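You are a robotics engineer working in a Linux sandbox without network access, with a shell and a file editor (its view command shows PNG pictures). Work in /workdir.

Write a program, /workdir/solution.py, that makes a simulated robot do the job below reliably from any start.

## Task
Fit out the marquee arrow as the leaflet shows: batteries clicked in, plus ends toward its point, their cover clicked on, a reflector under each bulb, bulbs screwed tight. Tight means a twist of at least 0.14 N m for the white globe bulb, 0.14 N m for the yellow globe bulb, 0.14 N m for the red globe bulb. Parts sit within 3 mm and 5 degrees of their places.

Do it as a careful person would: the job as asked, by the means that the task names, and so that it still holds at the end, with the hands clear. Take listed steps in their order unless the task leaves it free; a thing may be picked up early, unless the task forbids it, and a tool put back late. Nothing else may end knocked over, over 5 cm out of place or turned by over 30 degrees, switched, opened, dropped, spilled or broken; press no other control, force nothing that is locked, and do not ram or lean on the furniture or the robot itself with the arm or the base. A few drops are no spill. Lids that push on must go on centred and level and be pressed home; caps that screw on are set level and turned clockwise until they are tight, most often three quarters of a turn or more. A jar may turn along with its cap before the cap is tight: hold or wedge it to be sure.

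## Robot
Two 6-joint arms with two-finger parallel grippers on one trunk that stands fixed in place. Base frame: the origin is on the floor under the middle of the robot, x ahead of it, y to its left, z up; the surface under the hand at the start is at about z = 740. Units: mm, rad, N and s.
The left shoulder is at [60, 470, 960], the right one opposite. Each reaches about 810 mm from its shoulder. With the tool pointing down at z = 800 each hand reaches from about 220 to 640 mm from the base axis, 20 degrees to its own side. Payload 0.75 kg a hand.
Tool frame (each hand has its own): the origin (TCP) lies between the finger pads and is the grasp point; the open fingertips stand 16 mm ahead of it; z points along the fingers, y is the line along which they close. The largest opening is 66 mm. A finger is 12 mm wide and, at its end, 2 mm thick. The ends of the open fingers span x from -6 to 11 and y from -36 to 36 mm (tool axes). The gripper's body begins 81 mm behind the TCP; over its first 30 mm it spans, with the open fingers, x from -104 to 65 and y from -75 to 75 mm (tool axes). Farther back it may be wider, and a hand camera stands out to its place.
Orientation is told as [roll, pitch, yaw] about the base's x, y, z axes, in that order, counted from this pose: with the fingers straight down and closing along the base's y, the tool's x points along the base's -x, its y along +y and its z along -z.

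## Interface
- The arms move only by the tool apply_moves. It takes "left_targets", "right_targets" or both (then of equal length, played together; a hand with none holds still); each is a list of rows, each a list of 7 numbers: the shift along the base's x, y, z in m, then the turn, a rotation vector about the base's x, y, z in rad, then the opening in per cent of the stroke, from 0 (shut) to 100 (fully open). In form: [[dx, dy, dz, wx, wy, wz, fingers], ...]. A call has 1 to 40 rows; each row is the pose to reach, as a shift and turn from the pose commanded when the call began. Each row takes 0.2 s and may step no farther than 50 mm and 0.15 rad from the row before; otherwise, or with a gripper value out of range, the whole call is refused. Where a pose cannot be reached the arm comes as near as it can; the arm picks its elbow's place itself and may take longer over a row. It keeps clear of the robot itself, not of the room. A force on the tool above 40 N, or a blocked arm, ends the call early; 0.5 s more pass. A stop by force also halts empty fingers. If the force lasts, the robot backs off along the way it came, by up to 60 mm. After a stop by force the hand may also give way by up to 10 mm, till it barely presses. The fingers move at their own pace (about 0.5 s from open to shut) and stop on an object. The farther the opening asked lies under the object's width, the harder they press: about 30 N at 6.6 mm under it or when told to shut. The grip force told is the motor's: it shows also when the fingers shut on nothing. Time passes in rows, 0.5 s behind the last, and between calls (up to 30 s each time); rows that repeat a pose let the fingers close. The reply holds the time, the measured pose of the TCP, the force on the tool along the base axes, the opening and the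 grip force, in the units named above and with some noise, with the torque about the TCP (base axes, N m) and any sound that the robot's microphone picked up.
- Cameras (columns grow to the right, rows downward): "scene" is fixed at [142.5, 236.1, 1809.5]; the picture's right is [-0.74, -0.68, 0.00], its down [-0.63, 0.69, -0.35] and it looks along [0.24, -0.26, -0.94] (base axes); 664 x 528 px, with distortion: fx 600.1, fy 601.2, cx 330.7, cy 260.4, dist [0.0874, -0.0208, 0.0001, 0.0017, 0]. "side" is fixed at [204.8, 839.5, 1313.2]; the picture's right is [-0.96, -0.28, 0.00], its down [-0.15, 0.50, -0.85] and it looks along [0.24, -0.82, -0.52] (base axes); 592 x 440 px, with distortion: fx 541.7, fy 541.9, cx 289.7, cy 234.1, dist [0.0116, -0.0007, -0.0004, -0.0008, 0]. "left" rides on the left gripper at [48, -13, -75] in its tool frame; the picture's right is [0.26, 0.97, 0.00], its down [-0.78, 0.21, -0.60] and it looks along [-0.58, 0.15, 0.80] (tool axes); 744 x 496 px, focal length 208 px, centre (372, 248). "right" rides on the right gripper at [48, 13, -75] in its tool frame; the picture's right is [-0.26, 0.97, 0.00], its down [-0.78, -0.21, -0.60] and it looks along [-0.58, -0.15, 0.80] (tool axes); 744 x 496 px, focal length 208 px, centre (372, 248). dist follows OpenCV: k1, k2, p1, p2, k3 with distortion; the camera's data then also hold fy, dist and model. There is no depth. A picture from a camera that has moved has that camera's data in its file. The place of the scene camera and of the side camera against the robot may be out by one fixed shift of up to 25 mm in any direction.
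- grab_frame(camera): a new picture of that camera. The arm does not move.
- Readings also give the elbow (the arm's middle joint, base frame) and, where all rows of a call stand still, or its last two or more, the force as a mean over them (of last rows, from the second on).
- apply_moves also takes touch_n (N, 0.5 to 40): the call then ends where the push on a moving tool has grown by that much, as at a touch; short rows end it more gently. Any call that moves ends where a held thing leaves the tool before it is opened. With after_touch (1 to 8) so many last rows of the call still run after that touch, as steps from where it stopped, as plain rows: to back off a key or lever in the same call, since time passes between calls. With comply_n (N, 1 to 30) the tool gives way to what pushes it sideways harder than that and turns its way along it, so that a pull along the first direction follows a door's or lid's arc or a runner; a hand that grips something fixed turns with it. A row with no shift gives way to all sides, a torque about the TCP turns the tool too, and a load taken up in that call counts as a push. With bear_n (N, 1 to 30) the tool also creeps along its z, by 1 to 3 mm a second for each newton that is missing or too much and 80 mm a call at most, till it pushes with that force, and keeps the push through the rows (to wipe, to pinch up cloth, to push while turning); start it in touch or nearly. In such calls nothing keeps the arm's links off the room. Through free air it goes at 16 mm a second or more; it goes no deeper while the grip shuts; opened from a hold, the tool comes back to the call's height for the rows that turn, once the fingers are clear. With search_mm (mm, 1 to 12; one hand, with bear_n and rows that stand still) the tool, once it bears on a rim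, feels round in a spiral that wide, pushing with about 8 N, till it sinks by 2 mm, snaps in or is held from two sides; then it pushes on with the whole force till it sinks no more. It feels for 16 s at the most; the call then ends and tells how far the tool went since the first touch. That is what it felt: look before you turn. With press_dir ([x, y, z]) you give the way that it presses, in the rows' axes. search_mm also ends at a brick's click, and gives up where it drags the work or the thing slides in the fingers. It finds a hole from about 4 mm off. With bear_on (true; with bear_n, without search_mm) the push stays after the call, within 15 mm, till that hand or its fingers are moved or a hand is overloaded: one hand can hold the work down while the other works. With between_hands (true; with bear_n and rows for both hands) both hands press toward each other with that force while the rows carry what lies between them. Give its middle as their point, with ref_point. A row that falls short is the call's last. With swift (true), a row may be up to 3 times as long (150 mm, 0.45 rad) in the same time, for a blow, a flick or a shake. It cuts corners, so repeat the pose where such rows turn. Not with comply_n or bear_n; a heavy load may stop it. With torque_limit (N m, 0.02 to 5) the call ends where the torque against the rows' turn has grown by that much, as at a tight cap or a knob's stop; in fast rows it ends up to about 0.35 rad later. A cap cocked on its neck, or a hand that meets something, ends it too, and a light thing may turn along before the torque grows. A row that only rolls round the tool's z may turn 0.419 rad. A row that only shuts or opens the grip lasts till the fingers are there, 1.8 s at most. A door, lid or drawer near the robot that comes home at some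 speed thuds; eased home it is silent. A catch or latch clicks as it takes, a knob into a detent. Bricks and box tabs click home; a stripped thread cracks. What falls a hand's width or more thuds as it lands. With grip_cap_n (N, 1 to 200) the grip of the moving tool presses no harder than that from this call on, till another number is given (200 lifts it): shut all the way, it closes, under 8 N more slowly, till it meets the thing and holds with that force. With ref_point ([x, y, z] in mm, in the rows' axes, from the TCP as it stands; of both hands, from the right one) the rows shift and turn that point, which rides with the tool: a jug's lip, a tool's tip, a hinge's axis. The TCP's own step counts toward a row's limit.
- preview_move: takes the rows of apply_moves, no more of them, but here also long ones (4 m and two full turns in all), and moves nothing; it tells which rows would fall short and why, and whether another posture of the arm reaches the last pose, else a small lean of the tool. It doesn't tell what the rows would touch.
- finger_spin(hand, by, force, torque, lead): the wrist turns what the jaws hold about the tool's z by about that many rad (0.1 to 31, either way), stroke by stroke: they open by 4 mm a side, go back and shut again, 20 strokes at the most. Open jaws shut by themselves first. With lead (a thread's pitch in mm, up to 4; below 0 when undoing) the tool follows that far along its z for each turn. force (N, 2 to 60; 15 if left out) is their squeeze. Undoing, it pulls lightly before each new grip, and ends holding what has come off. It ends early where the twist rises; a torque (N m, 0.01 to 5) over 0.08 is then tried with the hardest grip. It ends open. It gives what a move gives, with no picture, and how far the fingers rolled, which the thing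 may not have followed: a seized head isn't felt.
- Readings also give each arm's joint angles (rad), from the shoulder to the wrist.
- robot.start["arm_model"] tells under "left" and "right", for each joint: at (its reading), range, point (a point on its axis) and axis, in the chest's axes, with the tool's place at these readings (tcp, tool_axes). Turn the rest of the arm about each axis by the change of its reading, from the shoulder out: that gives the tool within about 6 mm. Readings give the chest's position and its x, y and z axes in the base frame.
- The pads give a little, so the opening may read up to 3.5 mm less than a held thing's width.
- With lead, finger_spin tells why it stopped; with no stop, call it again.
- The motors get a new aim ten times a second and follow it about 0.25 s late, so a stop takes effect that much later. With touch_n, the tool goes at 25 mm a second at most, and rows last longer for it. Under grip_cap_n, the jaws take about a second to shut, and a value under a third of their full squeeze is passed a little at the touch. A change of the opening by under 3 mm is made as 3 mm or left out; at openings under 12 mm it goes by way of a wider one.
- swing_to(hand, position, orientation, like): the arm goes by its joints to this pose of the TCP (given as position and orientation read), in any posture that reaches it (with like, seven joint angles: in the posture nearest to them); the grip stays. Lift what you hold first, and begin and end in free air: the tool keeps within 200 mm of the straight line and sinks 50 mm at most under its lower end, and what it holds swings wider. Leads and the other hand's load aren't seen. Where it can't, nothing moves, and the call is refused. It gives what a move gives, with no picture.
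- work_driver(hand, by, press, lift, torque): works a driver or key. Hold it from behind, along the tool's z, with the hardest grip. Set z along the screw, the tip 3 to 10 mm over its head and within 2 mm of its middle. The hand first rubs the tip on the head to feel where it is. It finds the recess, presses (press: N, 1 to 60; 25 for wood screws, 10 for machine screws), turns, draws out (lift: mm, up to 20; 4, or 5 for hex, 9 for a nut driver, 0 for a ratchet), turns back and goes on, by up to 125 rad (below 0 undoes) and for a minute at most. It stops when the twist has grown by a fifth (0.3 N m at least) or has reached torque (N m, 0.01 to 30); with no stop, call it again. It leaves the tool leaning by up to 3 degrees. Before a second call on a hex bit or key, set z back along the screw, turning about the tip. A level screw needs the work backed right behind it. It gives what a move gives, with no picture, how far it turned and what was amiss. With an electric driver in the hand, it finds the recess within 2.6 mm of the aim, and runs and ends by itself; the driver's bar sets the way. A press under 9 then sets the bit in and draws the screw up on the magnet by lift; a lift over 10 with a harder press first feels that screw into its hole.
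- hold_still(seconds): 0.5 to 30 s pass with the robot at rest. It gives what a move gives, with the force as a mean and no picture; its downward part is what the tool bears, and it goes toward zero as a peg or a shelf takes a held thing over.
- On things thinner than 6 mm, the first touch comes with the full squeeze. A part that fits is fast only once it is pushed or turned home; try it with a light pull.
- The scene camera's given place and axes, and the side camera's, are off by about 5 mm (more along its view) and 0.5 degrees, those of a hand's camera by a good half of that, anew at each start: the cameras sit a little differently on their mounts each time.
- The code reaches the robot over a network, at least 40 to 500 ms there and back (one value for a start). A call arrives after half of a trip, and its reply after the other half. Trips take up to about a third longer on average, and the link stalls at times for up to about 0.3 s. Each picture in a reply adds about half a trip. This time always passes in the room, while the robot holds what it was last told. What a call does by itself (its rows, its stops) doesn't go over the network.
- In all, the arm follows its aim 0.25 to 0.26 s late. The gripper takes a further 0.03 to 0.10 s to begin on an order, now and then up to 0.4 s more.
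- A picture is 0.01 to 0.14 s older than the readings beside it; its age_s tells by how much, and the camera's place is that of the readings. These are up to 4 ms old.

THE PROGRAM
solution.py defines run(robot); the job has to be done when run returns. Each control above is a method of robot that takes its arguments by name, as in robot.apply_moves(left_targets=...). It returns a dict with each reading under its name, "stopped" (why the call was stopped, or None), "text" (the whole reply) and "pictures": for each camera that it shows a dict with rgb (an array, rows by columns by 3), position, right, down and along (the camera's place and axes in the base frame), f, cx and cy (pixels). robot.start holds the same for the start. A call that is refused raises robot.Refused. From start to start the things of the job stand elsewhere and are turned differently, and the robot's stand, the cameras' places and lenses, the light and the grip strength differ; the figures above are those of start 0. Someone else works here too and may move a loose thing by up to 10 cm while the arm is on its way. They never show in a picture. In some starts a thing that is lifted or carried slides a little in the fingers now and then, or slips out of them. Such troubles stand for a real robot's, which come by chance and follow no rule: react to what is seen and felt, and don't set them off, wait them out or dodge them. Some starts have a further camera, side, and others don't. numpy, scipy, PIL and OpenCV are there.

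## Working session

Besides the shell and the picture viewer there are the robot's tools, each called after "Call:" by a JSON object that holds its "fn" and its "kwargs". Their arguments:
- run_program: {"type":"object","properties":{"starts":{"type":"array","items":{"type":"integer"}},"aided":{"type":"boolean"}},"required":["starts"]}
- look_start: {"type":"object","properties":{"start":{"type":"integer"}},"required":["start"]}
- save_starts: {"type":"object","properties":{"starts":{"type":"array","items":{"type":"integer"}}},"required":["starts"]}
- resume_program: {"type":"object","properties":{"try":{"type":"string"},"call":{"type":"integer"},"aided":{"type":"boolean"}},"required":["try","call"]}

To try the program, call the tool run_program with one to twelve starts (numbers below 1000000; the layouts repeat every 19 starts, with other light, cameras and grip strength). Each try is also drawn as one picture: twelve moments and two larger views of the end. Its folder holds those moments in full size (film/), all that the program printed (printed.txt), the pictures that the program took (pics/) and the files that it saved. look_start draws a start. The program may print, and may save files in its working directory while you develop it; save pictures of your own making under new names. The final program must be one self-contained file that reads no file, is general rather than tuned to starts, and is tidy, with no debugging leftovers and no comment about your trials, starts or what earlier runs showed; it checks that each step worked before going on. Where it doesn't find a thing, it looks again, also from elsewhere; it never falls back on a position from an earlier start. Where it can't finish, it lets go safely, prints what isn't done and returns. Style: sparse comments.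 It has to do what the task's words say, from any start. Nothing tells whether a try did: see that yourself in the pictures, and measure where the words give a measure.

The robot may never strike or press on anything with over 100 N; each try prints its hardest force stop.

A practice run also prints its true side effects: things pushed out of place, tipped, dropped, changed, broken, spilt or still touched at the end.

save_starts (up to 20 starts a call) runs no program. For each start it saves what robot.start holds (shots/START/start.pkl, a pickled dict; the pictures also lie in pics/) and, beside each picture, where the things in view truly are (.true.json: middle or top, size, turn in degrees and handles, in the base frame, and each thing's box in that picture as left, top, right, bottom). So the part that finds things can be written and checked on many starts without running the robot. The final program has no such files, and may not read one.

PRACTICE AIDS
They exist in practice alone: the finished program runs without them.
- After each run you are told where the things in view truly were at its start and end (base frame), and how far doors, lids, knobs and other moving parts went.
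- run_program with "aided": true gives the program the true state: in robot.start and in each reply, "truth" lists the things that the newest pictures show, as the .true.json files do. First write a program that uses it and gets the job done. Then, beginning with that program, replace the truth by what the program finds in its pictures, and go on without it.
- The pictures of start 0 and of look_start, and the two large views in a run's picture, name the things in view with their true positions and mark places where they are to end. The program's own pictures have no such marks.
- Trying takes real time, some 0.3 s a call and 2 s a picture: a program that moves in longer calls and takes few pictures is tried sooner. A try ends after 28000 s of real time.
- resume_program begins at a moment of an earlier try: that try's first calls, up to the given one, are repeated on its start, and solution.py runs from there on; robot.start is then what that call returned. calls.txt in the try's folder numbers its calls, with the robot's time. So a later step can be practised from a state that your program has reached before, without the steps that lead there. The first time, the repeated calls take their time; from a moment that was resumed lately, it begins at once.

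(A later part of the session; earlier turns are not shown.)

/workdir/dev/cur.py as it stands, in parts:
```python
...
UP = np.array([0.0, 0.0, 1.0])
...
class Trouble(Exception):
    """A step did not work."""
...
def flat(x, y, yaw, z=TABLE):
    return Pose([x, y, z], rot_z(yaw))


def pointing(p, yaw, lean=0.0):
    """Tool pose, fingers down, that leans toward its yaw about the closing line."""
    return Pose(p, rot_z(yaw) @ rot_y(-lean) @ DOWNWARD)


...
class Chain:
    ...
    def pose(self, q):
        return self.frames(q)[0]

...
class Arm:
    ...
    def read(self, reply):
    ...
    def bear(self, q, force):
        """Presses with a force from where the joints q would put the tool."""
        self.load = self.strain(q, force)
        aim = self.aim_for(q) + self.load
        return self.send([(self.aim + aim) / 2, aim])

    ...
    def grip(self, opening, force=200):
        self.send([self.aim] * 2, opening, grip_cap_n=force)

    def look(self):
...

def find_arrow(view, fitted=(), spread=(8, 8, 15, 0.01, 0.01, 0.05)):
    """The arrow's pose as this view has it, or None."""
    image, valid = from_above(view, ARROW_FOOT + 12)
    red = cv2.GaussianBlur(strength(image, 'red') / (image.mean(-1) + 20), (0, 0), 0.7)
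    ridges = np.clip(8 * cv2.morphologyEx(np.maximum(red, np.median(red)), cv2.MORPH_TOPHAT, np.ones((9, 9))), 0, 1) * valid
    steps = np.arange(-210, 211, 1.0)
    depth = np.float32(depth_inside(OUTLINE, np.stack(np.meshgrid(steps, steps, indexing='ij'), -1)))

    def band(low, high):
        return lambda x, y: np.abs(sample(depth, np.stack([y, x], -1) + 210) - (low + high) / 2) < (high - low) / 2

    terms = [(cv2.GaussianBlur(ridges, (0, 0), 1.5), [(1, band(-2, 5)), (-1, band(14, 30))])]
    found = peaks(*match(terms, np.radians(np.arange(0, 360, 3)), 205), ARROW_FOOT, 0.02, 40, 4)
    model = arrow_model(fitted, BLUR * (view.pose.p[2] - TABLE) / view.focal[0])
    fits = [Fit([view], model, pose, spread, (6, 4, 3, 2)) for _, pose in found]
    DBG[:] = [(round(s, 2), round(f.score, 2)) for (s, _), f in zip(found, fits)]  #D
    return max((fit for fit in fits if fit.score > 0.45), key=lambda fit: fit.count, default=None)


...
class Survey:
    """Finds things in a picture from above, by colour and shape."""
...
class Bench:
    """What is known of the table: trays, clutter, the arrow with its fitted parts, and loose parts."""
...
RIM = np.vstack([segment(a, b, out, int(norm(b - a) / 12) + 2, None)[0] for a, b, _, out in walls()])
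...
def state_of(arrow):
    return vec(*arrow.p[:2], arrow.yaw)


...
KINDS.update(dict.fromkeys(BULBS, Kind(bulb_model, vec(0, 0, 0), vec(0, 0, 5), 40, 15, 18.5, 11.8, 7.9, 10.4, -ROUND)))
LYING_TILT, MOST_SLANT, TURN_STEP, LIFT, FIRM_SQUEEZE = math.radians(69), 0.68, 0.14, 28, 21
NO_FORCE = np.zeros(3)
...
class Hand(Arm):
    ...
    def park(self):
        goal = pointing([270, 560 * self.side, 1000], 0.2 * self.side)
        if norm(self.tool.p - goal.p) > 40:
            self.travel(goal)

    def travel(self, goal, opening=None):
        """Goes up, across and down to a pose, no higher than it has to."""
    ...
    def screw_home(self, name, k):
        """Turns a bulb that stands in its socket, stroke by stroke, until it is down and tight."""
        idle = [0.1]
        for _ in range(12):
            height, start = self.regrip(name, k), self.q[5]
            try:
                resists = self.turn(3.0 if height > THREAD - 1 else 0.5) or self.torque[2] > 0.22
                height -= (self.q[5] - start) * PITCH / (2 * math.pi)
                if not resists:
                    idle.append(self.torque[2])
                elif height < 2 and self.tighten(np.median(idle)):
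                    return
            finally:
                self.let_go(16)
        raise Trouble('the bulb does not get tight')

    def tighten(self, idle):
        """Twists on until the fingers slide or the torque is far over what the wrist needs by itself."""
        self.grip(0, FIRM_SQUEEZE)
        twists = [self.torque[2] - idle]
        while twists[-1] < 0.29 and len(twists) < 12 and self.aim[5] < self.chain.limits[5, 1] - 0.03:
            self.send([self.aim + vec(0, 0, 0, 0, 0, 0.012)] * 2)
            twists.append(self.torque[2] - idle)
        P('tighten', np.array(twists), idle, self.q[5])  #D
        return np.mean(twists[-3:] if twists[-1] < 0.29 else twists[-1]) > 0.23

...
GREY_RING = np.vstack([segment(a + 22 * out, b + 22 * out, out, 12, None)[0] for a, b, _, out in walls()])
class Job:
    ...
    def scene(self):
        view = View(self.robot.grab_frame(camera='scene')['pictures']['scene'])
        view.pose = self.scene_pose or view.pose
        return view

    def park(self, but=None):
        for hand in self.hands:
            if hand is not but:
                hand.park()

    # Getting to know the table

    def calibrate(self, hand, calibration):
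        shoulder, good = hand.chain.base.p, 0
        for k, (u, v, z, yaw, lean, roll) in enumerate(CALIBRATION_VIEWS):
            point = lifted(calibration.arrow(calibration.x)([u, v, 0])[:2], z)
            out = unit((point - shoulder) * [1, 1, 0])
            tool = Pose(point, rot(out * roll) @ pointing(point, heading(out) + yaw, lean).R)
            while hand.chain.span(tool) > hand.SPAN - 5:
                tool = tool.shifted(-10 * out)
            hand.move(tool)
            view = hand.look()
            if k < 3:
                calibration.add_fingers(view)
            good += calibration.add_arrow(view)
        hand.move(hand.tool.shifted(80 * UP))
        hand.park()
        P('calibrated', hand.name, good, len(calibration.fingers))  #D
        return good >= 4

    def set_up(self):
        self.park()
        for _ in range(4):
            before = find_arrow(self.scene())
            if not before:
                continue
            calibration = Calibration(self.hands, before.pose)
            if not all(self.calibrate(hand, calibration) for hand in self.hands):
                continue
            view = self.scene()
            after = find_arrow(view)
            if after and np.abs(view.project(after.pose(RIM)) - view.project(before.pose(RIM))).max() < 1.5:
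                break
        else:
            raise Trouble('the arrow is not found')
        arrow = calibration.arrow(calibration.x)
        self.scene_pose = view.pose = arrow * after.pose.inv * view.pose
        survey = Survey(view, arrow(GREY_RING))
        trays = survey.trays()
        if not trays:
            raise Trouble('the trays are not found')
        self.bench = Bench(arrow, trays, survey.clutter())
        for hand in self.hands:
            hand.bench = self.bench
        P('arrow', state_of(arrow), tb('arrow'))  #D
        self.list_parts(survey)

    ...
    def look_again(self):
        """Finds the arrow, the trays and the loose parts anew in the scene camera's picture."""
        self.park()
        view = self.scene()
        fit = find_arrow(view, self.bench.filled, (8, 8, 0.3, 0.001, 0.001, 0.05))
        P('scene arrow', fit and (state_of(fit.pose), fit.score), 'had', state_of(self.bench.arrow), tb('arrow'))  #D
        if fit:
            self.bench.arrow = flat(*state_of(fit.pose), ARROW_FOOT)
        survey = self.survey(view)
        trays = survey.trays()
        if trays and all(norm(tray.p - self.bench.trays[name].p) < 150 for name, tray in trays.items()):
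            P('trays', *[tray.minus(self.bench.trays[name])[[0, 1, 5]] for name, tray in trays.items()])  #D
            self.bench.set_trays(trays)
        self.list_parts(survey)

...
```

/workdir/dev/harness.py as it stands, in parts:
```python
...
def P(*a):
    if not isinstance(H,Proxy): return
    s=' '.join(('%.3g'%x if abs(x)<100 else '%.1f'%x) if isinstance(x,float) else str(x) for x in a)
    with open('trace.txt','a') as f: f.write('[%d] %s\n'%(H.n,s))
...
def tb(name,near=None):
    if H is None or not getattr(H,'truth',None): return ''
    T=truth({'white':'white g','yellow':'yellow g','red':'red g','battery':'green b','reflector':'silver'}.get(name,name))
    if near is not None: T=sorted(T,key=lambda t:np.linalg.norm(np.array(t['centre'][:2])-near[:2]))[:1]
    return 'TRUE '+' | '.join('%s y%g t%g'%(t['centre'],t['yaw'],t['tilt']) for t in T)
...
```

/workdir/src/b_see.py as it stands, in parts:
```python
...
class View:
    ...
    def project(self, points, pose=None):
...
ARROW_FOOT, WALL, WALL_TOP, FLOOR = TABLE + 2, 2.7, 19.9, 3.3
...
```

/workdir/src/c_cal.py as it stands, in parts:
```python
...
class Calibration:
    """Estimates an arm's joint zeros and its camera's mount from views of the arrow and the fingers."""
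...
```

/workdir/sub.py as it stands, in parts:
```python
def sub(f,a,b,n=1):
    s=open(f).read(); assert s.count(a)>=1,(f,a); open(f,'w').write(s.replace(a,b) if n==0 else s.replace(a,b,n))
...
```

```bash
cd /workdir && cat sub.py && cat > tmp/e12.py <<'E'
from sub import *
sub(G,"math.radians(69), 0.68, 0.14, 28, 21","math.radians(69), 0.68, 0.14, 28, 25")
sub(G,"""        idle = [0.1]
        for _ in range(12):""","""        idle, enough = [0.1], 0.22
        for _ in range(12):""")
sub(G,"""                elif height < 2 and self.tighten(np.median(idle)):
                    return
""","""                elif height < 2:
                    if self.tighten(np.median(idle)) > enough:
                        return
                    enough = max(enough - 0.02, 0.17)
""")
sub(G,'''        """Twists on until the fingers slide or the torque is far over what the wrist needs by itself."""
        self.grip(0, FIRM_SQUEEZE)
        twists = [self.torque[2] - idle]
        while twists[-1] < 0.29 and len(twists) < 12 and self.aim[5] < self.chain.limits[5, 1] - 0.03:
''','''        """Twists on, holding the arrow down; tells the lasting twist beyond what the wrist needs by itself."""
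        self.grip(0, FIRM_SQUEEZE)
        self.bear(self.q, -6 * UP)
        twists = [0, 0]
        while min(twists[-3:]) < 0.24 and len(twists) < 13 and self.aim[5] < self.chain.limits[5, 1] - 0.03:
''')
sub(G,"return np.mean(twists[-3:] if twists[-1] < 0.29 else twists[-1]) > 0.23","return np.median(twists[-3:])")
sub(E,'''def find_arrow(view, fitted=(), spread=(8, 8, 15, 0.01, 0.01, 0.05)):
    """The arrow's pose as this view has it, or None."""
''','''def find_arrow(view, fitted=(), spread=(8, 8, 15, 0.01, 0.01, 0.05)):
    """The arrow's fit in this view, or None."""
''')
sub(H,'''    # Getting to know the table
''','''    # Getting to know the table

    def sight(self, finder, complaint):
        """What a finder sees on the table, and in which view: the scene camera's or, failing that, a hand's."""
        self.park()
        for hand in (None, None, *self.hands):
            if hand:
                hand.travel(pointing([290, 50 * hand.side, 1075], 0))
            view = hand.look() if hand else self.scene()
            self.park()
            found = finder(view)
            if found:
                return found, view
        raise Trouble(complaint)
''')
old=open(H).read()
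a=old.index("    def set_up(self):");b=old.index("        self.bench = Bench(arrow, trays")
sub(H,old[a:b],'''    def set_up(self):
        """Calibrates the hands and the scene camera on the arrow, which has to stay put meanwhile."""
        def arrow_in(view):
            return find_arrow(view, spread=(8, 8, 15, *[0.05 if view.arm else 0.01] * 2, 0.05))

        for _ in range(4):
            before, first = self.sight(arrow_in, 'the arrow is not found')
            calibration = Calibration(self.hands, before.pose)
            if all(self.calibrate(hand, calibration) for hand in self.hands):
                after, view = self.sight(arrow_in, 'the arrow is not found')
                if first.arm or view.arm or np.abs(view.project(after.pose(RIM)) - view.project(before.pose(RIM))).max() < 1.5:
                    break
        else:
            raise Trouble('the hands cannot be calibrated')
        arrow = calibration.arrow(calibration.x)
        if not view.arm:
            self.scene_pose = arrow * after.pose.inv * view.pose
        trays, _ = self.sight(lambda view: Survey(view, arrow(GREY_RING)).trays(), 'the trays are not found')
        survey = Survey(self.scene(), arrow(GREY_RING))
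''')
old=open(H).read()
a=old.index('        """Finds the arrow, the trays and the loose parts anew');b=old.index("        trays = survey.trays()\n        if trays and all(")
sub(H,old[a:b],'''        """Finds the arrow, the trays and the loose parts anew."""
        fit, view = self.sight(lambda view: find_arrow(view, self.bench.filled, (8, 8, 0.3, 0.001, 0.001, 0.05)), 'the arrow is not found')
        P('scene arrow', state_of(fit.pose), fit.score, bool(view.arm), 'had', state_of(self.bench.arrow), tb('arrow'))  #D
        self.bench.arrow = flat(*state_of(fit.pose), ARROW_FOOT)
        survey = self.survey(self.scene() if view.arm else view)
''')
E
python3 -c "import sys; sys.path.insert(0,'/workdir'); exec(open('tmp/e12.py').read())" && cat dev/j.py && cat dev/harness.py && cat build.py
```

```text
def sub(f,a,b,n=1):
    s=open(f).read(); assert s.count(a)>=1,(f,a); open(f,'w').write(s.replace(a,b) if n==0 else s.replace(a,b,n))
A,B,C,D,E,F,G,H=['src/'+x for x in('a_core.py','b_see.py','c_cal.py','d_parts.py','e_survey.py','f_bench.py','g_hand.py','h_job.py')]
def main(robot):
    job = restore() if RESUME else Job(robot)
    stop = int(RESUME[2]) if len(RESUME) > 2 else 14
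    if not hasattr(job, 'steps'): job.steps = STEPS
    for h in job.hands: h.clicked = False
    try:
        if stop < 14:
            if not job.bench: job.set_up()
            for _ in job.remaining[:stop]:
                checkpoint(job, job.remaining[0]); job.insist(job.fit)
            checkpoint(job, 'cut')
        else:
            job.work()
    except Trouble as t:
        P('GAVE UP', t, job.remaining)
    job.leave()
    P('time', job.hands[1].reply['time_s'], job.hands[0].reply['time_s'])
import pickle,cv2,numpy as np,time,traceback,io,os,glob,sys,shutil
np.set_printoptions(linewidth=200,suppress=True,precision=2)
H=None
def P(*a):
    if not isinstance(H,Proxy): return
    s=' '.join(('%.3g'%x if abs(x)<100 else '%.1f'%x) if isinstance(x,float) else str(x) for x in a)
    with open('trace.txt','a') as f: f.write('[%d] %s\n'%(H.n,s))
def pack(r):
    r=dict(r)
    if r.get('pictures'):
        r['pictures']={c:dict(p,rgb=cv2.imencode('.png',np.ascontiguousarray(p['rgb']),[cv2.IMWRITE_PNG_COMPRESSION,1])[1].tobytes()) for c,p in r['pictures'].items()}
    return r
def unpack(r):
    r=dict(r)
    if r.get('pictures'):
        r['pictures']={c:dict(p,rgb=cv2.imdecode(np.frombuffer(p['rgb'],np.uint8),1)) for c,p in r['pictures'].items()}
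    return r
class Proxy:
    def __init__(s,robot,n=0):
        s.real=robot;s.start=robot.start;s.Refused=robot.Refused;s.n=n;s.truth=robot.start.get('truth')
        s.f=open('log.pkl','wb');s.put(dict(n=n,name='start',kw={},r=pack(robot.start)))
    def put(s,e): pickle.dump(e,s.f);s.f.flush()
    def __getattr__(s,name):
        if name.startswith('__'): raise AttributeError(name)
        def call(**kw):
            r=getattr(s.real,name)(**kw);s.n+=1
            if r.get('truth') is not None: s.truth=r['truth']
            s.put(dict(n=s.n,name=name,kw=kw,r=pack(r)))
            if r.get('stopped'): P('stopped:',r['stopped'])
            for line in r.get('text','').split('\n'):
                if line and not line.startswith(('left','right','chest','time_s','stops so far')) and name!='grab_frame' and not (r.get('stopped') and r['stopped'] in line): P('  >',line[:260])
            return r
        return call
def truth(name=''):
    T=H.truth['things'] if isinstance(H.truth,dict) else H.truth
    return [t for t in T if name in t['name']]
def tb(name,near=None):
    if H is None or not getattr(H,'truth',None): return ''
    T=truth({'white':'white g','yellow':'yellow g','red':'red g','battery':'green b','reflector':'silver'}.get(name,name))
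    if near is not None: T=sorted(T,key=lambda t:np.linalg.norm(np.array(t['centre'][:2])-near[:2]))[:1]
    return 'TRUE '+' | '.join('%s y%g t%g'%(t['centre'],t['yaw'],t['tilt']) for t in T)
class Pk(pickle.Pickler):
    def persistent_id(s,o): return 'robot' if isinstance(o,Proxy) else None
class Un(pickle.Unpickler):
    def persistent_load(s,i): return H
def checkpoint(obj,label=''):
    if not isinstance(H,Proxy): return
    os.makedirs('ck',exist_ok=True)
    with open('ck/%d.pkl'%H.n,'wb') as f: Pk(f).dump(obj)
    P('checkpoint',label)
def restore(path=None):
    return Un(open(path or H.resume,'rb')).load()
def launch(robot,main,resume):
    global H
    H=Proxy(robot,int(resume[1]) if resume else 0)
    H.__dict__['resume']='/workdir/runs/%s/ck/%s.pkl'%tuple(resume[:2]) if resume else None
    shutil.copy('/workdir/dev/cur.py','cur.py.txt')
    t=time.time()
    try: main(H)
    except Exception:
        P(traceback.format_exc());print(traceback.format_exc()[-1500:])
    P('end; real %.0f s cpu %.0f s'%(time.time()-t,time.process_time()))
def load(run):
    L=[]
    with open('/workdir/runs/%s/log.pkl'%run,'rb') as f:
        while True:
            try: L.append(pickle.load(f))
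            except EOFError: break
    return {e['n']:e for e in L}
"""python3 build.py            -> final solution.py
python3 build.py exp.py [resume_dir call] -> dev solution (dev/cur.py + harness + experiment)"""
import sys,glob,shutil
src=''.join(open(f).read() for f in sorted(glob.glob('/workdir/src/*.py')))
open('/workdir/dev/cur.py','w').write(src)
if len(sys.argv)==1:
    open('/workdir/solution.py','w').write(''.join(l for l in src.splitlines(True) if not l.rstrip().endswith('#D')))
elif sys.argv[1]!='-':
    exp=open(sys.argv[1]).read()
    res=sys.argv[2:] 
    open('/workdir/solution.py','w').write(f'''import sys
sys.path.insert(0,'/workdir/dev')
from cur import *
import cur, harness
from harness import checkpoint, restore, truth, P
RESUME={res!r}
{exp}
def run(robot):
    harness.launch(robot, main, RESUME)
''')
```

```bash
cd /workdir && cat > dev/j2.py <<'E'
import os
if os.getcwd().endswith('start76'):
    _fa, _tr = cur.find_arrow, cur.Survey.trays
    cur.find_arrow = lambda view, *a, **k: _fa(view, *a, **k) if view.arm else None
    cur.Survey.trays = lambda self: _tr(self) if self.view.arm else {}
E
cat dev/j.py >> dev/j2.py && python3 build.py dev/j2.py && python3 -c "
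import sys; sys.path.insert(0,'dev'); import cur"
```

```text
(no output)
```

Call:
{"fn": "run_program", "kwargs": {"starts": [76,60,62,77,78,79,80,81,82,83,84,85], "aided": true}}

```text
start 76: the program ran to its end; ended at 1471 s after 882 calls; force stops 0; side effects: none; picture: runs/038_start76/film.png
truly, at the start (base frame, mm): red marquee arrow middle [523.0, -23.0, 752.0], turned -95.0 degrees; silver reflector middle [457.0, 395.0, 752.0], turned 90.0 degrees; silver reflector middle [457.0, 317.0, 752.0], turned 90.0 degrees; silver reflector middle [458.0, 239.0, 752.0], turned 90.0 degrees; silver reflector middle [573.0, 343.0, 752.0], turned 12.0 degrees; silver reflector middle [587.0, 251.0, 752.0], turned -27.0 degrees; green battery middle [372.0, 386.0, 751.0], turned -90.0 degrees; green battery middle [372.0, 316.0, 751.0], turned 90.0 degrees; green battery middle [373.0, 246.0, 751.0], turned -90.0 degrees; battery cover middle [401.0, -355.0, 754.0], turned -90.0 degrees; white globe bulb middle [488.0, -395.0, 775.0], turned 90.0 degrees; white globe bulb middle [690.0, -273.0, 755.0], turned 143.0 degrees; yellow globe bulb middle [578.0, -429.0, 775.0], turned 90.0 degrees; yellow globe bulb middle [488.0, -315.0, 775.0], turned 90.0 degrees; red globe bulb middle [578.0, -355.0, 775.0], turned 90.0 degrees; reflector tray middle [482.0, 317.0, 746.0], turned -90.0 degrees
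truly, at the end (base frame, mm): red marquee arrow middle [515.0, -20.0, 752.0], turned -85.0 degrees; silver reflector middle [508.0, 48.0, 753.0], turned 39.0 degrees; silver reflector middle [514.0, -22.0, 753.0], turned -35.0 degrees; silver reflector middle [564.0, -72.0, 753.0], turned -87.0 degrees; silver reflector middle [474.0, -79.0, 753.0], turned -74.0 degrees; silver reflector middle [524.0, -131.0, 753.0], turned -155.0 degrees; green battery middle [503.0, 117.0, 756.0], turned -86.0 degrees; green battery middle [521.0, 119.0, 756.0], turned -85.0 degrees; green battery middle [485.0, 116.0, 756.0], turned -86.0 degrees; battery cover middle [503.0, 117.0, 769.0], turned 95.0 degrees; white globe bulb middle [515.0, -22.0, 781.0], turned -94.0 degrees; white globe bulb middle [509.0, 48.0, 781.0], turned -95.0 degrees; yellow globe bulb middle [565.0, -72.0, 781.0], turned -85.0 degrees; yellow globe bulb middle [475.0, -80.0, 781.0], turned -94.0 degrees; red globe bulb middle [525.0, -132.0, 781.0], turned -103.0 degrees; reflector tray middle [484.0, 321.0, 746.0], turned -89.0 degrees
Trying again: the reflector is not where it was seen
Trying again: the white is not where it was seen
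Trying again: the white is not where it was seen

start 60: the program ran to its end; ended at 1177 s after 774 calls; force stops 0; side effects: none; picture: runs/038_start60/film.png
truly, at the start (base frame, mm): red marquee arrow middle [463.0, -20.0, 752.0], turned -90.0 degrees; silver reflector middle [440.0, 422.0, 752.0], turned 80.0 degrees; silver reflector middle [426.0, 345.0, 752.0], turned 80.0 degrees; silver reflector middle [413.0, 268.0, 752.0], turned 80.0 degrees; silver reflector middle [527.0, 370.0, 752.0], turned 80.0 degrees; silver reflector middle [513.0, 287.0, 752.0], turned 80.0 degrees; green battery middle [355.0, 429.0, 751.0], turned -100.0 degrees; green battery middle [343.0, 360.0, 751.0], turned 80.0 degrees; green battery middle [330.0, 291.0, 751.0], turned -100.0 degrees; battery cover middle [350.0, -353.0, 754.0], turned -89.0 degrees; white globe bulb middle [437.0, -392.0, 775.0], turned 91.0 degrees; white globe bulb middle [649.0, -269.0, 755.0], turned -109.0 degrees; yellow globe bulb middle [528.0, -424.0, 775.0], turned 91.0 degrees; yellow globe bulb middle [436.0, -312.0, 775.0], turned 91.0 degrees; red globe bulb middle [526.0, -350.0, 775.0], turned 91.0 degrees; bulb tray middle [436.0, -352.0, 749.0], turned -89.0 degrees
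truly, at the end (base frame, mm): red marquee arrow middle [439.0, -18.0, 752.0], turned -89.0 degrees; silver reflector middle [437.0, 50.0, 753.0], turned -76.0 degrees; silver reflector middle [439.0, -21.0, 753.0], turned -61.0 degrees; silver reflector middle [484.0, -74.0, 753.0], turned -70.0 degrees; silver reflector middle [395.0, -76.0, 753.0], turned -27.0 degrees; silver reflector middle [440.0, -130.0, 753.0], turned 70.0 degrees; green battery middle [437.0, 120.0, 756.0], turned -90.0 degrees; green battery middle [455.0, 120.0, 757.0], turned -90.0 degrees; green battery middle [419.0, 119.0, 756.0], turned -90.0 degrees; battery cover middle [437.0, 120.0, 769.0], turned 91.0 degrees; white globe bulb middle [439.0, -20.0, 781.0], turned -98.0 degrees; white globe bulb middle [438.0, 50.0, 781.0], turned -61.0 degrees; yellow globe bulb middle [485.0, -74.0, 781.0], turned -105.0 degrees; yellow globe bulb middle [395.0, -75.0, 781.0], turned -118.0 degrees; red globe bulb middle [441.0, -130.0, 781.0], turned -106.0 degrees; bulb tray middle [435.0, -352.0, 749.0], turned -89.0 degrees
Trying again: the reflector is not where it was seen

start 62: the program ran to its end; ended at 1519 s after 792 calls; force stops 0; side effects: none; picture: runs/038_start62/film.png
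truly, at the start (base frame, mm): red marquee arrow middle [418.0, -21.0, 752.0], turned -89.0 degrees; silver reflector middle [363.0, 393.0, 752.0], turned 90.0 degrees; silver reflector middle [363.0, 315.0, 752.0], turned 90.0 degrees; silver reflector middle [363.0, 237.0, 752.0], turned 90.0 degrees; silver reflector middle [497.0, 364.0, 752.0], turned -142.0 degrees; silver reflector middle [491.0, 253.0, 752.0], turned -152.0 degrees; green battery middle [278.0, 385.0, 751.0], turned -90.0 degrees; green battery middle [278.0, 315.0, 751.0], turned 90.0 degrees; green battery middle [278.0, 245.0, 751.0], turned -90.0 degrees; battery cover middle [338.0, -360.0, 754.0], turned -87.0 degrees; white globe bulb middle [427.0, -395.0, 775.0], turned 93.0 degrees; white globe bulb middle [345.0, -291.0, 759.0], turned -74.0 degrees; yellow globe bulb middle [519.0, -423.0, 775.0], turned 93.0 degrees; yellow globe bulb middle [422.0, -315.0, 775.0], turned 93.0 degrees; red globe bulb middle [514.0, -350.0, 775.0], turned 93.0 degrees; reflector tray middle [388.0, 315.0, 746.0], turned -90.0 degrees
truly, at the end (base frame, mm): red marquee arrow middle [393.0, -21.0, 752.0], turned -84.0 degrees; silver reflector middle [386.0, 47.0, 753.0], turned 56.0 degrees; silver reflector middle [393.0, -23.0, 753.0], turned 25.0 degrees; silver reflector middle [445.0, -72.0, 753.0], turned -93.0 degrees; silver reflector middle [354.0, -82.0, 753.0], turned 143.0 degrees; silver reflector middle [405.0, -132.0, 753.0], turned 124.0 degrees; green battery middle [378.0, 116.0, 756.0], turned -84.0 degrees; green battery middle [396.0, 118.0, 757.0], turned -85.0 degrees; green battery middle [360.0, 114.0, 756.0], turned -85.0 degrees; battery cover middle [378.0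, 116.0, 769.0], turned -84.0 degrees; white globe bulb middle [386.0, 46.0, 781.0], turned -49.0 degrees; white globe bulb middle [393.0, -23.0, 781.0], turned 163.0 degrees; yellow globe bulb middle [444.0, -72.0, 781.0], turned -50.0 degrees; yellow globe bulb middle [354.0, -82.0, 781.0], turned -64.0 degrees; red globe bulb middle [405.0, -133.0, 781.0], turned -67.0 degrees; orange t-shirt middle [547.0, -640.0, 775.0], its own corners (two of the hem, then the upper outer ends) [[466.0, -635.0, 742.0], [542.0, -617.0, 741.0], [563.0, -738.0, 741.0], [486.0, -567.0, 743.0]], the middle of its top edge [639.0, -693.0, 742.0], 17% lying open

start 77: the program ran to its end; ended at 1802 s after 1025 calls; force stops 0; side effects: none; picture: runs/038_start77/film.png
truly, at the start (base frame, mm): red marquee arrow middle [446.0, 20.0, 752.0], turned -93.0 degrees; silver reflector middle [363.0, 443.0, 752.0], turned 90.0 degrees; silver reflector middle [363.0, 365.0, 752.0], turned 90.0 degrees; silver reflector middle [363.0, 287.0, 752.0], turned 90.0 degrees; silver reflector middle [482.0, 427.0, 752.0], turned -34.0 degrees; silver reflector middle [458.0, 323.0, 752.0], turned 90.0 degrees; green battery middle [278.0, 435.0, 751.0], turned -90.0 degrees; green battery middle [278.0, 365.0, 751.0], turned 90.0 degrees; green battery middle [278.0, 295.0, 751.0], turned -90.0 degrees; battery cover middle [301.0, -305.0, 754.0], turned -90.0 degrees; white globe bulb middle [388.0, -345.0, 775.0], turned 90.0 degrees; white globe bulb middle [478.0, -231.0, 775.0], turned 90.0 degrees; yellow globe bulb middle [478.0, -379.0, 775.0], turned 90.0 degrees; yellow globe bulb middle [388.0, -265.0, 775.0], turned 90.0 degrees; red globe bulb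 middle [543.0, -223.0, 755.0], turned 168.0 degrees; bulb tray middle [388.0, -305.0, 749.0], turned -90.0 degrees
truly, at the end (base frame, mm): red marquee arrow middle [341.0, -21.0, 752.0], turned -57.0 degrees; silver reflector middle [304.0, 36.0, 753.0], turned 62.0 degrees; silver reflector middle [341.0, -22.0, 753.0], turned 10.0 degrees; silver reflector middle [410.0, -44.0, 753.0], turned 123.0 degrees; silver reflector middle [334.0, -93.0, 753.0], turned -138.0 degrees; silver reflector middle [402.0, -115.0, 753.0], turned -128.0 degrees; green battery middle [266.0, 95.0, 756.0], turned -57.0 degrees; green battery middle [281.0, 105.0, 757.0], turned -58.0 degrees; green battery middle [251.0, 85.0, 757.0], turned -58.0 degrees; battery cover middle [266.0, 95.0, 769.0], turned 123.0 degrees; white globe bulb middle [368.0, -76.0, 772.0], turned 114.0 degrees; white globe bulb middle [342.0, -23.0, 781.0], turned -76.0 degrees; yellow globe bulb middle [409.0, -43.0, 781.0], turned -74.0 degrees; yellow globe bulb middle [334.0, -92.0, 781.0], turned -87.0 degrees; red globe bulb middle [402.0, -115.0, 781.0], turned -67.0 degrees; reflector tray middle [388.0, 365.0, 746.0], turned -90.0 degrees
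Trying again: the red cannot be taken the right way round
Trying again: the bulb is not in its socket
Trying again: the white cannot be gripped
Trying again: the white cannot be gripped
Trying again: the white is not where it was seen
Trying again: the white is not where it was seen
Trying again: the white cannot be gripped
Trying again: the white is not where it was seen
Trying again: the white cannot be gripped
Trying again: the white is not where it was seen
Trying again: the white is not where it was seen
Trying again: the white is not where it was seen

start 78: the program ran to its end; ended at 586 s after 212 calls; force stops 0; side effects: none; picture: runs/038_start78/film.png
truly, at the start (base frame, mm): red marquee arrow middle [457.0, 23.0, 752.0], turned -178.0 degrees; silver reflector middle [420.0, 405.0, 752.0], turned 90.0 degrees; silver reflector middle [420.0, 327.0, 752.0], turned 90.0 degrees; silver reflector middle [420.0, 249.0, 752.0], turned 90.0 degrees; silver reflector middle [515.0, 369.0, 752.0], turned 90.0 degrees; silver reflector middle [559.0, 291.0, 752.0], turned -156.0 degrees; green battery middle [335.0, 398.0, 751.0], turned -90.0 degrees; green battery middle [335.0, 328.0, 751.0], turned 90.0 degrees; green battery middle [335.0, 258.0, 751.0], turned -90.0 degrees; battery cover middle [359.0, -311.0, 754.0], turned -117.0 degrees; white globe bulb middle [447.0, -393.0, 775.0], turned 91.0 degrees; white globe bulb middle [572.0, -274.0, 773.0], turned -58.0 degrees; yellow globe bulb middle [538.0, -425.0, 775.0], turned 91.0 degrees; yellow globe bulb middle [446.0, -313.0, 775.0], turned 91.0 degrees; red globe bulb middle [536.0, -351.0, 775.0], turned 91.0 degrees; reflector tray middle [445.0, 327.0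, 746.0], turned -90.0 degrees
truly, at the end (base frame, mm): red marquee arrow middle [370.0, 43.0, 752.0], turned -147.0 degrees; silver reflector middle [420.0, 405.0, 752.0], turned 90.0 degrees; silver reflector middle [420.0, 327.0, 752.0], turned 90.0 degrees; silver reflector middle [419.0, 249.0, 752.0], turned 90.0 degrees; silver reflector middle [515.0, 369.0, 752.0], turned 90.0 degrees; silver reflector middle [559.0, 291.0, 752.0], turned -156.0 degrees; green battery middle [486.0, 118.0, 756.0], turned -148.0 degrees; green battery middle [496.0, 103.0, 756.0], turned -148.0 degrees; green battery middle [457.0, 172.0, 747.0], turned -128.0 degrees; battery cover middle [359.0, -311.0, 754.0], turned -117.0 degrees; white globe bulb middle [447.0, -393.0, 775.0], turned 91.0 degrees; white globe bulb middle [572.0, -274.0, 773.0], turned -58.0 degrees; yellow globe bulb middle [538.0, -425.0, 775.0], turned 91.0 degrees; yellow globe bulb middle [446.0, -313.0, 775.0], turned 91.0 degrees; red globe bulb middle [536.0, -351.0, 775.0], turned 91.0 degrees; bulb tray middle [446.0, -353.0, 749.0], turned -89.0 degrees
Trying again: stopped in row 7 (left hand): the held thing left the tool; the commanded pose is now the measured one
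Trying again: the battery cannot be gripped
Trying again: the battery cannot be gripped
Trying again: the battery cannot be gripped
Trying again: the battery cannot be gripped
Trying again: the battery cannot be gripped
Trying again: the battery cannot be gripped
Trying again: the battery cannot be gripped
Trying again: the battery cannot be gripped

start 79: the program ran to its end; ended at 1175 s after 736 calls; force stops 0; side effects: none; picture: runs/038_start79/film.png
truly, at the start (base frame, mm): red marquee arrow middle [463.0, -20.0, 752.0], turned -90.0 degrees; silver reflector middle [440.0, 422.0, 752.0], turned 80.0 degrees; silver reflector middle [426.0, 345.0, 752.0], turned 80.0 degrees; silver reflector middle [413.0, 268.0, 752.0], turned 80.0 degrees; silver reflector middle [527.0, 370.0, 752.0], turned 80.0 degrees; silver reflector middle [513.0, 287.0, 752.0], turned 80.0 degrees; green battery middle [355.0, 429.0, 751.0], turned -100.0 degrees; green battery middle [343.0, 360.0, 751.0], turned 80.0 degrees; green battery middle [330.0, 291.0, 751.0], turned -100.0 degrees; battery cover middle [350.0, -353.0, 754.0], turned -89.0 degrees; white globe bulb middle [437.0, -392.0, 775.0], turned 91.0 degrees; white globe bulb middle [649.0, -269.0, 755.0], turned -109.0 degrees; yellow globe bulb middle [528.0, -424.0, 775.0], turned 91.0 degrees; yellow globe bulb middle [436.0, -312.0, 775.0], turned 91.0 degrees; red globe bulb middle [526.0, -350.0, 775.0], turned 91.0 degrees; reflector tray middle [451.0, 341.0, 746.0], turned -100.0 degrees
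truly, at the end (base frame, mm): red marquee arrow middle [447.0, -27.0, 752.0], turned -81.0 degrees; silver reflector middle [436.0, 41.0, 753.0], turned -20.0 degrees; silver reflector middle [447.0, -28.0, 753.0], turned -26.0 degrees; silver reflector middle [500.0, -75.0, 753.0], turned 111.0 degrees; silver reflector middle [411.0, -89.0, 753.0], turned -19.0 degrees; silver reflector middle [464.0, -138.0, 753.0], turned 149.0 degrees; green battery middle [425.0, 110.0, 756.0], turned -81.0 degrees; green battery middle [442.0, 112.0, 756.0], turned -82.0 degrees; green battery middle [407.0, 107.0, 756.0], turned -81.0 degrees; battery cover middle [425.0, 110.0, 769.0], turned 99.0 degrees; white globe bulb middle [447.0, -29.0, 781.0], turned -108.0 degrees; white globe bulb middle [436.0, 40.0, 781.0], turned 75.0 degrees; yellow globe bulb middle [500.0, -75.0, 781.0], turned -95.0 degrees; yellow globe bulb middle [411.0, -89.0, 781.0], turned -110.0 degrees; red globe bulb middle [464.0, -137.0, 781.0], turned -99.0 degrees; reflector tray middle [451.0, 341.0, 746.0], turned -100.0 degrees

start 80: the program ran to its end; ended at 1524 s after 842 calls; force stops 0; side effects: none; picture: runs/038_start80/film.png
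truly, at the start (base frame, mm): red marquee arrow middle [413.0, -20.0, 752.0], turned -90.0 degrees; silver reflector middle [366.0, 392.0, 752.0], turned 90.0 degrees; silver reflector middle [365.0, 314.0, 752.0], turned 90.0 degrees; silver reflector middle [365.0, 236.0, 752.0], turned 90.0 degrees; silver reflector middle [498.0, 343.0, 752.0], turned -150.0 degrees; silver reflector middle [460.0, 271.0, 752.0], turned 90.0 degrees; green battery middle [280.0, 384.0, 751.0], turned -90.0 degrees; green battery middle [280.0, 314.0, 751.0], turned 90.0 degrees; green battery middle [280.0, 244.0, 751.0], turned -90.0 degrees; battery cover middle [317.0, -327.0, 754.0], turned -80.0 degrees; white globe bulb middle [388.0, -395.0, 775.0], turned 90.0 degrees; white globe bulb middle [550.0, -262.0, 755.0], turned 94.0 degrees; yellow globe bulb middle [478.0, -429.0, 775.0], turned 90.0 degrees; yellow globe bulb middle [388.0, -315.0, 775.0], turned 90.0 degrees; red globe bulb middle [627.0, -331.0, 762.0], turned 160.0 degrees; reflector tray middle [390.0, 314.0, 746.0], turned -90.0 degrees
truly, at the end (base frame, mm): red marquee arrow middle [402.0, -15.0, 752.0], turned -96.0 degrees; silver reflector middle [408.0, 52.0, 753.0], turned 44.0 degrees; silver reflector middle [401.0, -18.0, 753.0], turned 0.0 degrees; silver reflector middle [440.0, -76.0, 753.0], turned -115.0 degrees; silver reflector middle [390.0, -127.0, 753.0], turned 140.0 degrees; silver reflector middle [351.0, -66.0, 753.0], turned -39.0 degrees; green battery middle [416.0, 122.0, 756.0], turned -97.0 degrees; green battery middle [434.0, 120.0, 757.0], turned -97.0 degrees; green battery middle [398.0, 124.0, 757.0], turned -96.0 degrees; battery cover middle [416.0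, 122.0, 769.0], turned -96.0 degrees; white globe bulb middle [409.0, 52.0, 781.0], turned -36.0 degrees; white globe bulb middle [401.0, -17.0, 781.0], turned 178.0 degrees; yellow globe bulb middle [440.0, -76.0, 781.0], turned -76.0 degrees; yellow globe bulb middle [351.0, -66.0, 781.0], turned -81.0 degrees; red globe bulb middle [390.0, -127.0, 781.0], turned -145.0 degrees; bulb tray middle [387.0, -355.0, 749.0], turned -90.0 degrees
Trying again: the arm fell short
Trying again: the arm fell short

start 81: the program ran to its end; ended at 1235 s after 773 calls; force stops 0; side effects: none; picture: runs/038_start81/film.png
truly, at the start (base frame, mm): red marquee arrow middle [418.0, -21.0, 752.0], turned -89.0 degrees; silver reflector middle [363.0, 393.0, 752.0], turned 90.0 degrees; silver reflector middle [363.0, 315.0, 752.0], turned 90.0 degrees; silver reflector middle [363.0, 237.0, 752.0], turned 90.0 degrees; silver reflector middle [497.0, 364.0, 752.0], turned -142.0 degrees; silver reflector middle [491.0, 253.0, 752.0], turned -152.0 degrees; green battery middle [278.0, 385.0, 751.0], turned -90.0 degrees; green battery middle [278.0, 315.0, 751.0], turned 90.0 degrees; green battery middle [278.0, 245.0, 751.0], turned -90.0 degrees; battery cover middle [338.0, -360.0, 754.0], turned -87.0 degrees; white globe bulb middle [427.0, -395.0, 775.0], turned 93.0 degrees; white globe bulb middle [345.0, -291.0, 759.0], turned -74.0 degrees; yellow globe bulb middle [519.0, -423.0, 775.0], turned 93.0 degrees; yellow globe bulb middle [422.0, -315.0, 775.0], turned 93.0 degrees; red globe bulb middle [514.0, -350.0, 775.0], turned 93.0 degrees; bulb tray middle [425.0, -355.0, 749.0], turned -87.0 degrees
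truly, at the end (base frame, mm): red marquee arrow middle [404.0, -26.0, 752.0], turned -95.0 degrees; silver reflector middle [409.0, 42.0, 753.0], turned 104.0 degrees; silver reflector middle [404.0, -28.0, 753.0], turned 28.0 degrees; silver reflector middle [444.0, -85.0, 753.0], turned -44.0 degrees; silver reflector middle [354.0, -78.0, 753.0], turned -76.0 degrees; silver reflector middle [394.0, -137.0, 753.0], turned -149.0 degrees; green battery middle [415.0, 111.0, 756.0], turned -95.0 degrees; green battery middle [433.0, 110.0, 756.0], turned -96.0 degrees; green battery middle [397.0, 113.0, 756.0], turned -95.0 degrees; battery cover middle [415.0, 111.0, 769.0], turned -95.0 degrees; white globe bulb middle [410.0, 41.0, 781.0], turned -4.0 degrees; white globe bulb middle [404.0, -28.0, 781.0], turned 30.0 degrees; yellow globe bulb middle [444.0, -86.0, 781.0], turned 2.0 degrees; yellow globe bulb middle [354.0, -78.0, 781.0], turned -14.0 degrees; red globe bulb middle [395.0, -138.0, 781.0], turned 0.0 degrees; orange t-shirt middle [547.0, -640.0, 775.0], its own corners (two of the hem, then the upper outer ends) [[466.0, -635.0, 742.0], [542.0, -617.0, 741.0], [563.0, -738.0, 741.0], [486.0, -567.0, 743.0]], the middle of its top edge [639.0, -693.0, 742.0], 17% lying open

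start 82: the program ran to its end; ended at 1439 s after 759 calls; force stops 0; side effects: none; picture: runs/038_start82/film.png
truly, at the start (base frame, mm): red marquee arrow middle [514.0, 31.0, 752.0], turned -92.0 degrees; silver reflector middle [410.0, 490.0, 752.0], turned 96.0 degrees; silver reflector middle [417.0, 412.0, 752.0], turned 96.0 degrees; silver reflector middle [425.0, 335.0, 752.0], turned 96.0 degrees; silver reflector middle [508.0, 463.0, 752.0], turned 96.0 degrees; silver reflector middle [516.0, 380.0, 752.0], turned 96.0 degrees; green battery middle [326.0, 474.0, 751.0], turned -84.0 degrees; green battery middle [333.0, 404.0, 751.0], turned 96.0 degrees; green battery middle [340.0, 334.0, 751.0], turned -84.0 degrees; battery cover middle [366.0, -306.0, 754.0], turned -92.0 degrees; white globe bulb middle [451.0, -349.0, 775.0], turned 88.0 degrees; white globe bulb middle [622.0, -233.0, 766.0], turned -10.0 degrees; yellow globe bulb middle [539.0, -386.0, 775.0], turned 88.0 degrees; yellow globe bulb middle [454.0, -269.0, 775.0], turned 88.0 degrees; red globe bulb middle [487.0, -204.0, 776.0], turned 74.0 degrees; bulb tray middle [452.0, -309.0, 749.0], turned -92.0 degrees
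truly, at the end (base frame, mm): red marquee arrow middle [493.0, 18.0, 752.0], turned -100.0 degrees; silver reflector middle [504.0, 85.0, 753.0], turned -94.0 degrees; silver reflector middle [492.0, 16.0, 753.0], turned 158.0 degrees; silver reflector middle [528.0, -46.0, 753.0], turned -94.0 degrees; silver reflector middle [438.0, -29.0, 753.0], turned 156.0 degrees; silver reflector middle [473.0, -92.0, 753.0], turned 96.0 degrees; green battery middle [516.0, 154.0, 756.0], turned -100.0 degrees; green battery middle [534.0, 151.0, 756.0], turned -101.0 degrees; green battery middle [498.0, 157.0, 756.0], turned -100.0 degrees; battery cover middle [516.0, 154.0, 769.0], turned 80.0 degrees; white globe bulb middle [492.0, 16.0, 781.0], turned 9.0 degrees; white globe bulb middle [504.0, 85.0, 781.0], turned -76.0 degrees; yellow globe bulb middle [527.0, -45.0, 781.0], turned 31.0 degrees; yellow globe bulb middle [439.0, -29.0, 781.0], turned 14.0 degrees; red globe bulb middle [473.0, -92.0, 781.0], turned -83.0 degrees; reflector tray middle [442.0, 415.0, 746.0], turned -84.0 degrees
Trying again: stopped in row 16 (right hand): the held thing left the tool; the commanded pose is now the measured one

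start 83: the program ran to its end; ended at 1348 s after 811 calls; force stops 0; side effects: none; picture: runs/038_start83/film.png
truly, at the start (base frame, mm): red marquee arrow middle [431.0, 21.0, 752.0], turned -88.0 degrees; silver reflector middle [370.0, 454.0, 752.0], turned 88.0 degrees; silver reflector middle [368.0, 376.0, 752.0], turned 88.0 degrees; silver reflector middle [366.0, 298.0, 752.0], turned 88.0 degrees; silver reflector middle [498.0, 404.0, 752.0], turned 165.0 degrees; silver reflector middle [465.0, 320.0, 752.0], turned -173.0 degrees; green battery middle [285.0, 448.0, 751.0], turned -92.0 degrees; green battery middle [283.0, 378.0, 751.0], turned 88.0 degrees; green battery middle [281.0, 308.0, 751.0], turned -92.0 degrees; battery cover middle [285.0, -270.0, 754.0], turned 168.0 degrees; white globe bulb middle [383.0, -345.0, 775.0], turned 90.0 degrees; white globe bulb middle [648.0, -305.0, 755.0], turned 91.0 degrees; yellow globe bulb middle [473.0, -379.0, 775.0], turned 90.0 degrees; yellow globe bulb middle [383.0, -265.0, 775.0], turned 90.0 degrees; red globe bulb middle [555.0, -215.0, 755.0], turned 69.0 degrees; bulb tray middle [383.0, -305.0, 749.0], turned -90.0 degrees
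truly, at the end (base frame, mm): red marquee arrow middle [405.0, 19.0, 752.0], turned -82.0 degrees; silver reflector middle [395.0, 86.0, 753.0], turned -84.0 degrees; silver reflector middle [405.0, 17.0, 753.0], turned -14.0 degrees; silver reflector middle [457.0, -30.0, 753.0], turned -64.0 degrees; silver reflector middle [422.0, -92.0, 753.0], turned 34.0 degrees; silver reflector middle [369.0, -43.0, 753.0], turned 85.0 degrees; green battery middle [385.0, 156.0, 756.0], turned -82.0 degrees; green battery middle [403.0, 158.0, 756.0], turned -83.0 degrees; green battery middle [368.0, 153.0, 756.0], turned -82.0 degrees; battery cover middle [385.0, 156.0, 769.0], turned 98.0 degrees; white globe bulb middle [406.0, 17.0, 781.0], turned -100.0 degrees; white globe bulb middle [396.0, 87.0, 781.0], turned -86.0 degrees; yellow globe bulb middle [458.0, -30.0, 781.0], turned -89.0 degrees; yellow globe bulb middle [369.0, -43.0, 781.0], turned -111.0 degrees; red globe bulb middle [422.0, -91.0, 781.0], turned -61.0 degrees; reflector tray middle [393.0, 375.0, 746.0], turned -92.0 degrees

start 84: the program ran to its end; ended at 1499 s after 824 calls; force stops 0; side effects: none; picture: runs/038_start84/film.png
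truly, at the start (base frame, mm): red marquee arrow middle [448.0, -83.0, 752.0], turned -166.0 degrees; silver reflector middle [419.0, 329.0, 752.0], turned 94.0 degrees; silver reflector middle [425.0, 251.0, 752.0], turned 94.0 degrees; silver reflector middle [430.0, 173.0, 752.0], turned 94.0 degrees; silver reflector middle [548.0, 322.0, 752.0], turned -94.0 degrees; silver reflector middle [564.0, 198.0, 752.0], turned -61.0 degrees; green battery middle [335.0, 315.0, 751.0], turned -86.0 degrees; green battery middle [340.0, 245.0, 751.0], turned 94.0 degrees; green battery middle [345.0, 175.0, 751.0], turned -86.0 degrees; battery cover middle [375.0, -371.0, 754.0], turned 37.0 degrees; white globe bulb middle [461.0, -449.0, 775.0], turned 97.0 degrees; white globe bulb middle [536.0, -325.0, 775.0], turned 97.0 degrees; yellow globe bulb middle [554.0, -472.0, 775.0], turned 97.0 degrees; yellow globe bulb middle [451.0, -370.0, 775.0], turned 97.0 degrees; red globe bulb middle [624.0, -284.0, 755.0], turned -1.0 degrees; bulb tray middle [456.0, -409.0, 749.0], turned -83.0 degrees
truly, at the end (base frame, mm): red marquee arrow middle [428.0, -96.0, 752.0], turned -175.0 degrees; silver reflector middle [497.0, -90.0, 753.0], turned 9.0 degrees; silver reflector middle [426.0, -96.0, 753.0], turned 18.0 degrees; silver reflector middle [376.0, -146.0, 753.0], turned 98.0 degrees; silver reflector middle [370.0, -56.0, 753.0], turned -109.0 degrees; silver reflector middle [317.0, -105.0, 753.0], turned -115.0 degrees; green battery middle [566.0, -85.0, 756.0], turned -176.0 degrees; green battery middle [567.0, -103.0, 757.0], turned -175.0 degrees; green battery middle [564.0, -67.0, 756.0], turned -176.0 degrees; battery cover middle [566.0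, -85.0, 769.0], turned 5.0 degrees; white globe bulb middle [426.0, -96.0, 781.0], turned -58.0 degrees; white globe bulb middle [496.0, -91.0, 781.0], turned -80.0 degrees; yellow globe bulb middle [376.0, -146.0, 781.0], turned -47.0 degrees; yellow globe bulb middle [369.0, -56.0, 781.0], turned -59.0 degrees; red globe bulb middle [317.0, -106.0, 781.0], turned -113.0 degrees; bulb tray middle [454.0, -410.0, 749.0], turned -83.0 degrees
Trying again: stopped in row 5 (right hand): the held thing left the tool; the commanded pose is now the measured one

start 85: the program ran to its end; ended at 1494 s after 827 calls; force stops 1, the hardest at 40 N; side effects: none; picture: runs/038_start85/film.png
truly, at the start (base frame, mm): red marquee arrow middle [532.0, -72.0, 752.0], turned 87.0 degrees; silver reflector middle [475.0, 347.0, 752.0], turned 88.0 degrees; silver reflector middle [472.0, 269.0, 752.0], turned 88.0 degrees; silver reflector middle [470.0, 191.0, 752.0], turned 88.0 degrees; silver reflector middle [569.0, 308.0, 752.0], turned 88.0 degrees; silver reflector middle [588.0, 201.0, 752.0], turned -137.0 degrees; green battery middle [390.0, 341.0, 751.0], turned -92.0 degrees; green battery middle [387.0, 271.0, 751.0], turned 88.0 degrees; green battery middle [385.0, 201.0, 751.0], turned -92.0 degrees; battery cover middle [411.0, -401.0, 754.0], turned -91.0 degrees; white globe bulb middle [497.0, -442.0, 775.0], turned 89.0 degrees; white globe bulb middle [651.0, -500.0, 755.0], turned 166.0 degrees; yellow globe bulb middle [586.0, -478.0, 775.0], turned 89.0 degrees; yellow globe bulb middle [498.0, -362.0, 775.0], turned 89.0 degrees; red globe bulb middle [588.0, -404.0, 775.0], turned 89.0 degrees; reflector tray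 middle [497.0, 268.0, 746.0], turned -92.0 degrees
truly, at the end (base frame, mm): red marquee arrow middle [522.0, -61.0, 752.0], turned 97.0 degrees; silver reflector middle [530.0, -129.0, 753.0], turned -137.0 degrees; silver reflector middle [522.0, -58.0, 753.0], turned 153.0 degrees; silver reflector middle [471.0, -11.0, 753.0], turned -6.0 degrees; silver reflector middle [560.0, 0.0, 753.0], turned -17.0 degrees; silver reflector middle [509.0, 50.0, 753.0], turned 89.0 degrees; green battery middle [538.0, -198.0, 756.0], turned 96.0 degrees; green battery middle [520.0, -200.0, 756.0], turned 97.0 degrees; green battery middle [556.0, -196.0, 756.0], turned 97.0 degrees; battery cover middle [538.0, -198.0, 769.0], turned -84.0 degrees; white globe bulb middle [530.0, -128.0, 781.0], turned -91.0 degrees; white globe bulb middle [522.0, -59.0, 781.0], turned -11.0 degrees; yellow globe bulb middle [471.0, -10.0, 781.0], turned -83.0 degrees; yellow globe bulb middle [560.0, 0.0, 781.0], turned -119.0 degrees; red globe bulb middle [509.0, 51.0, 781.0], turned -177.0 degrees; bulb tray middle [495.0, -402.0, 749.0], turned -92.0 degrees
Trying again: stopped in row 2 (right hand): the force on the tool passed its limit at 40 N (the readings are from after the stop); the commanded pose is now the measured one
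```

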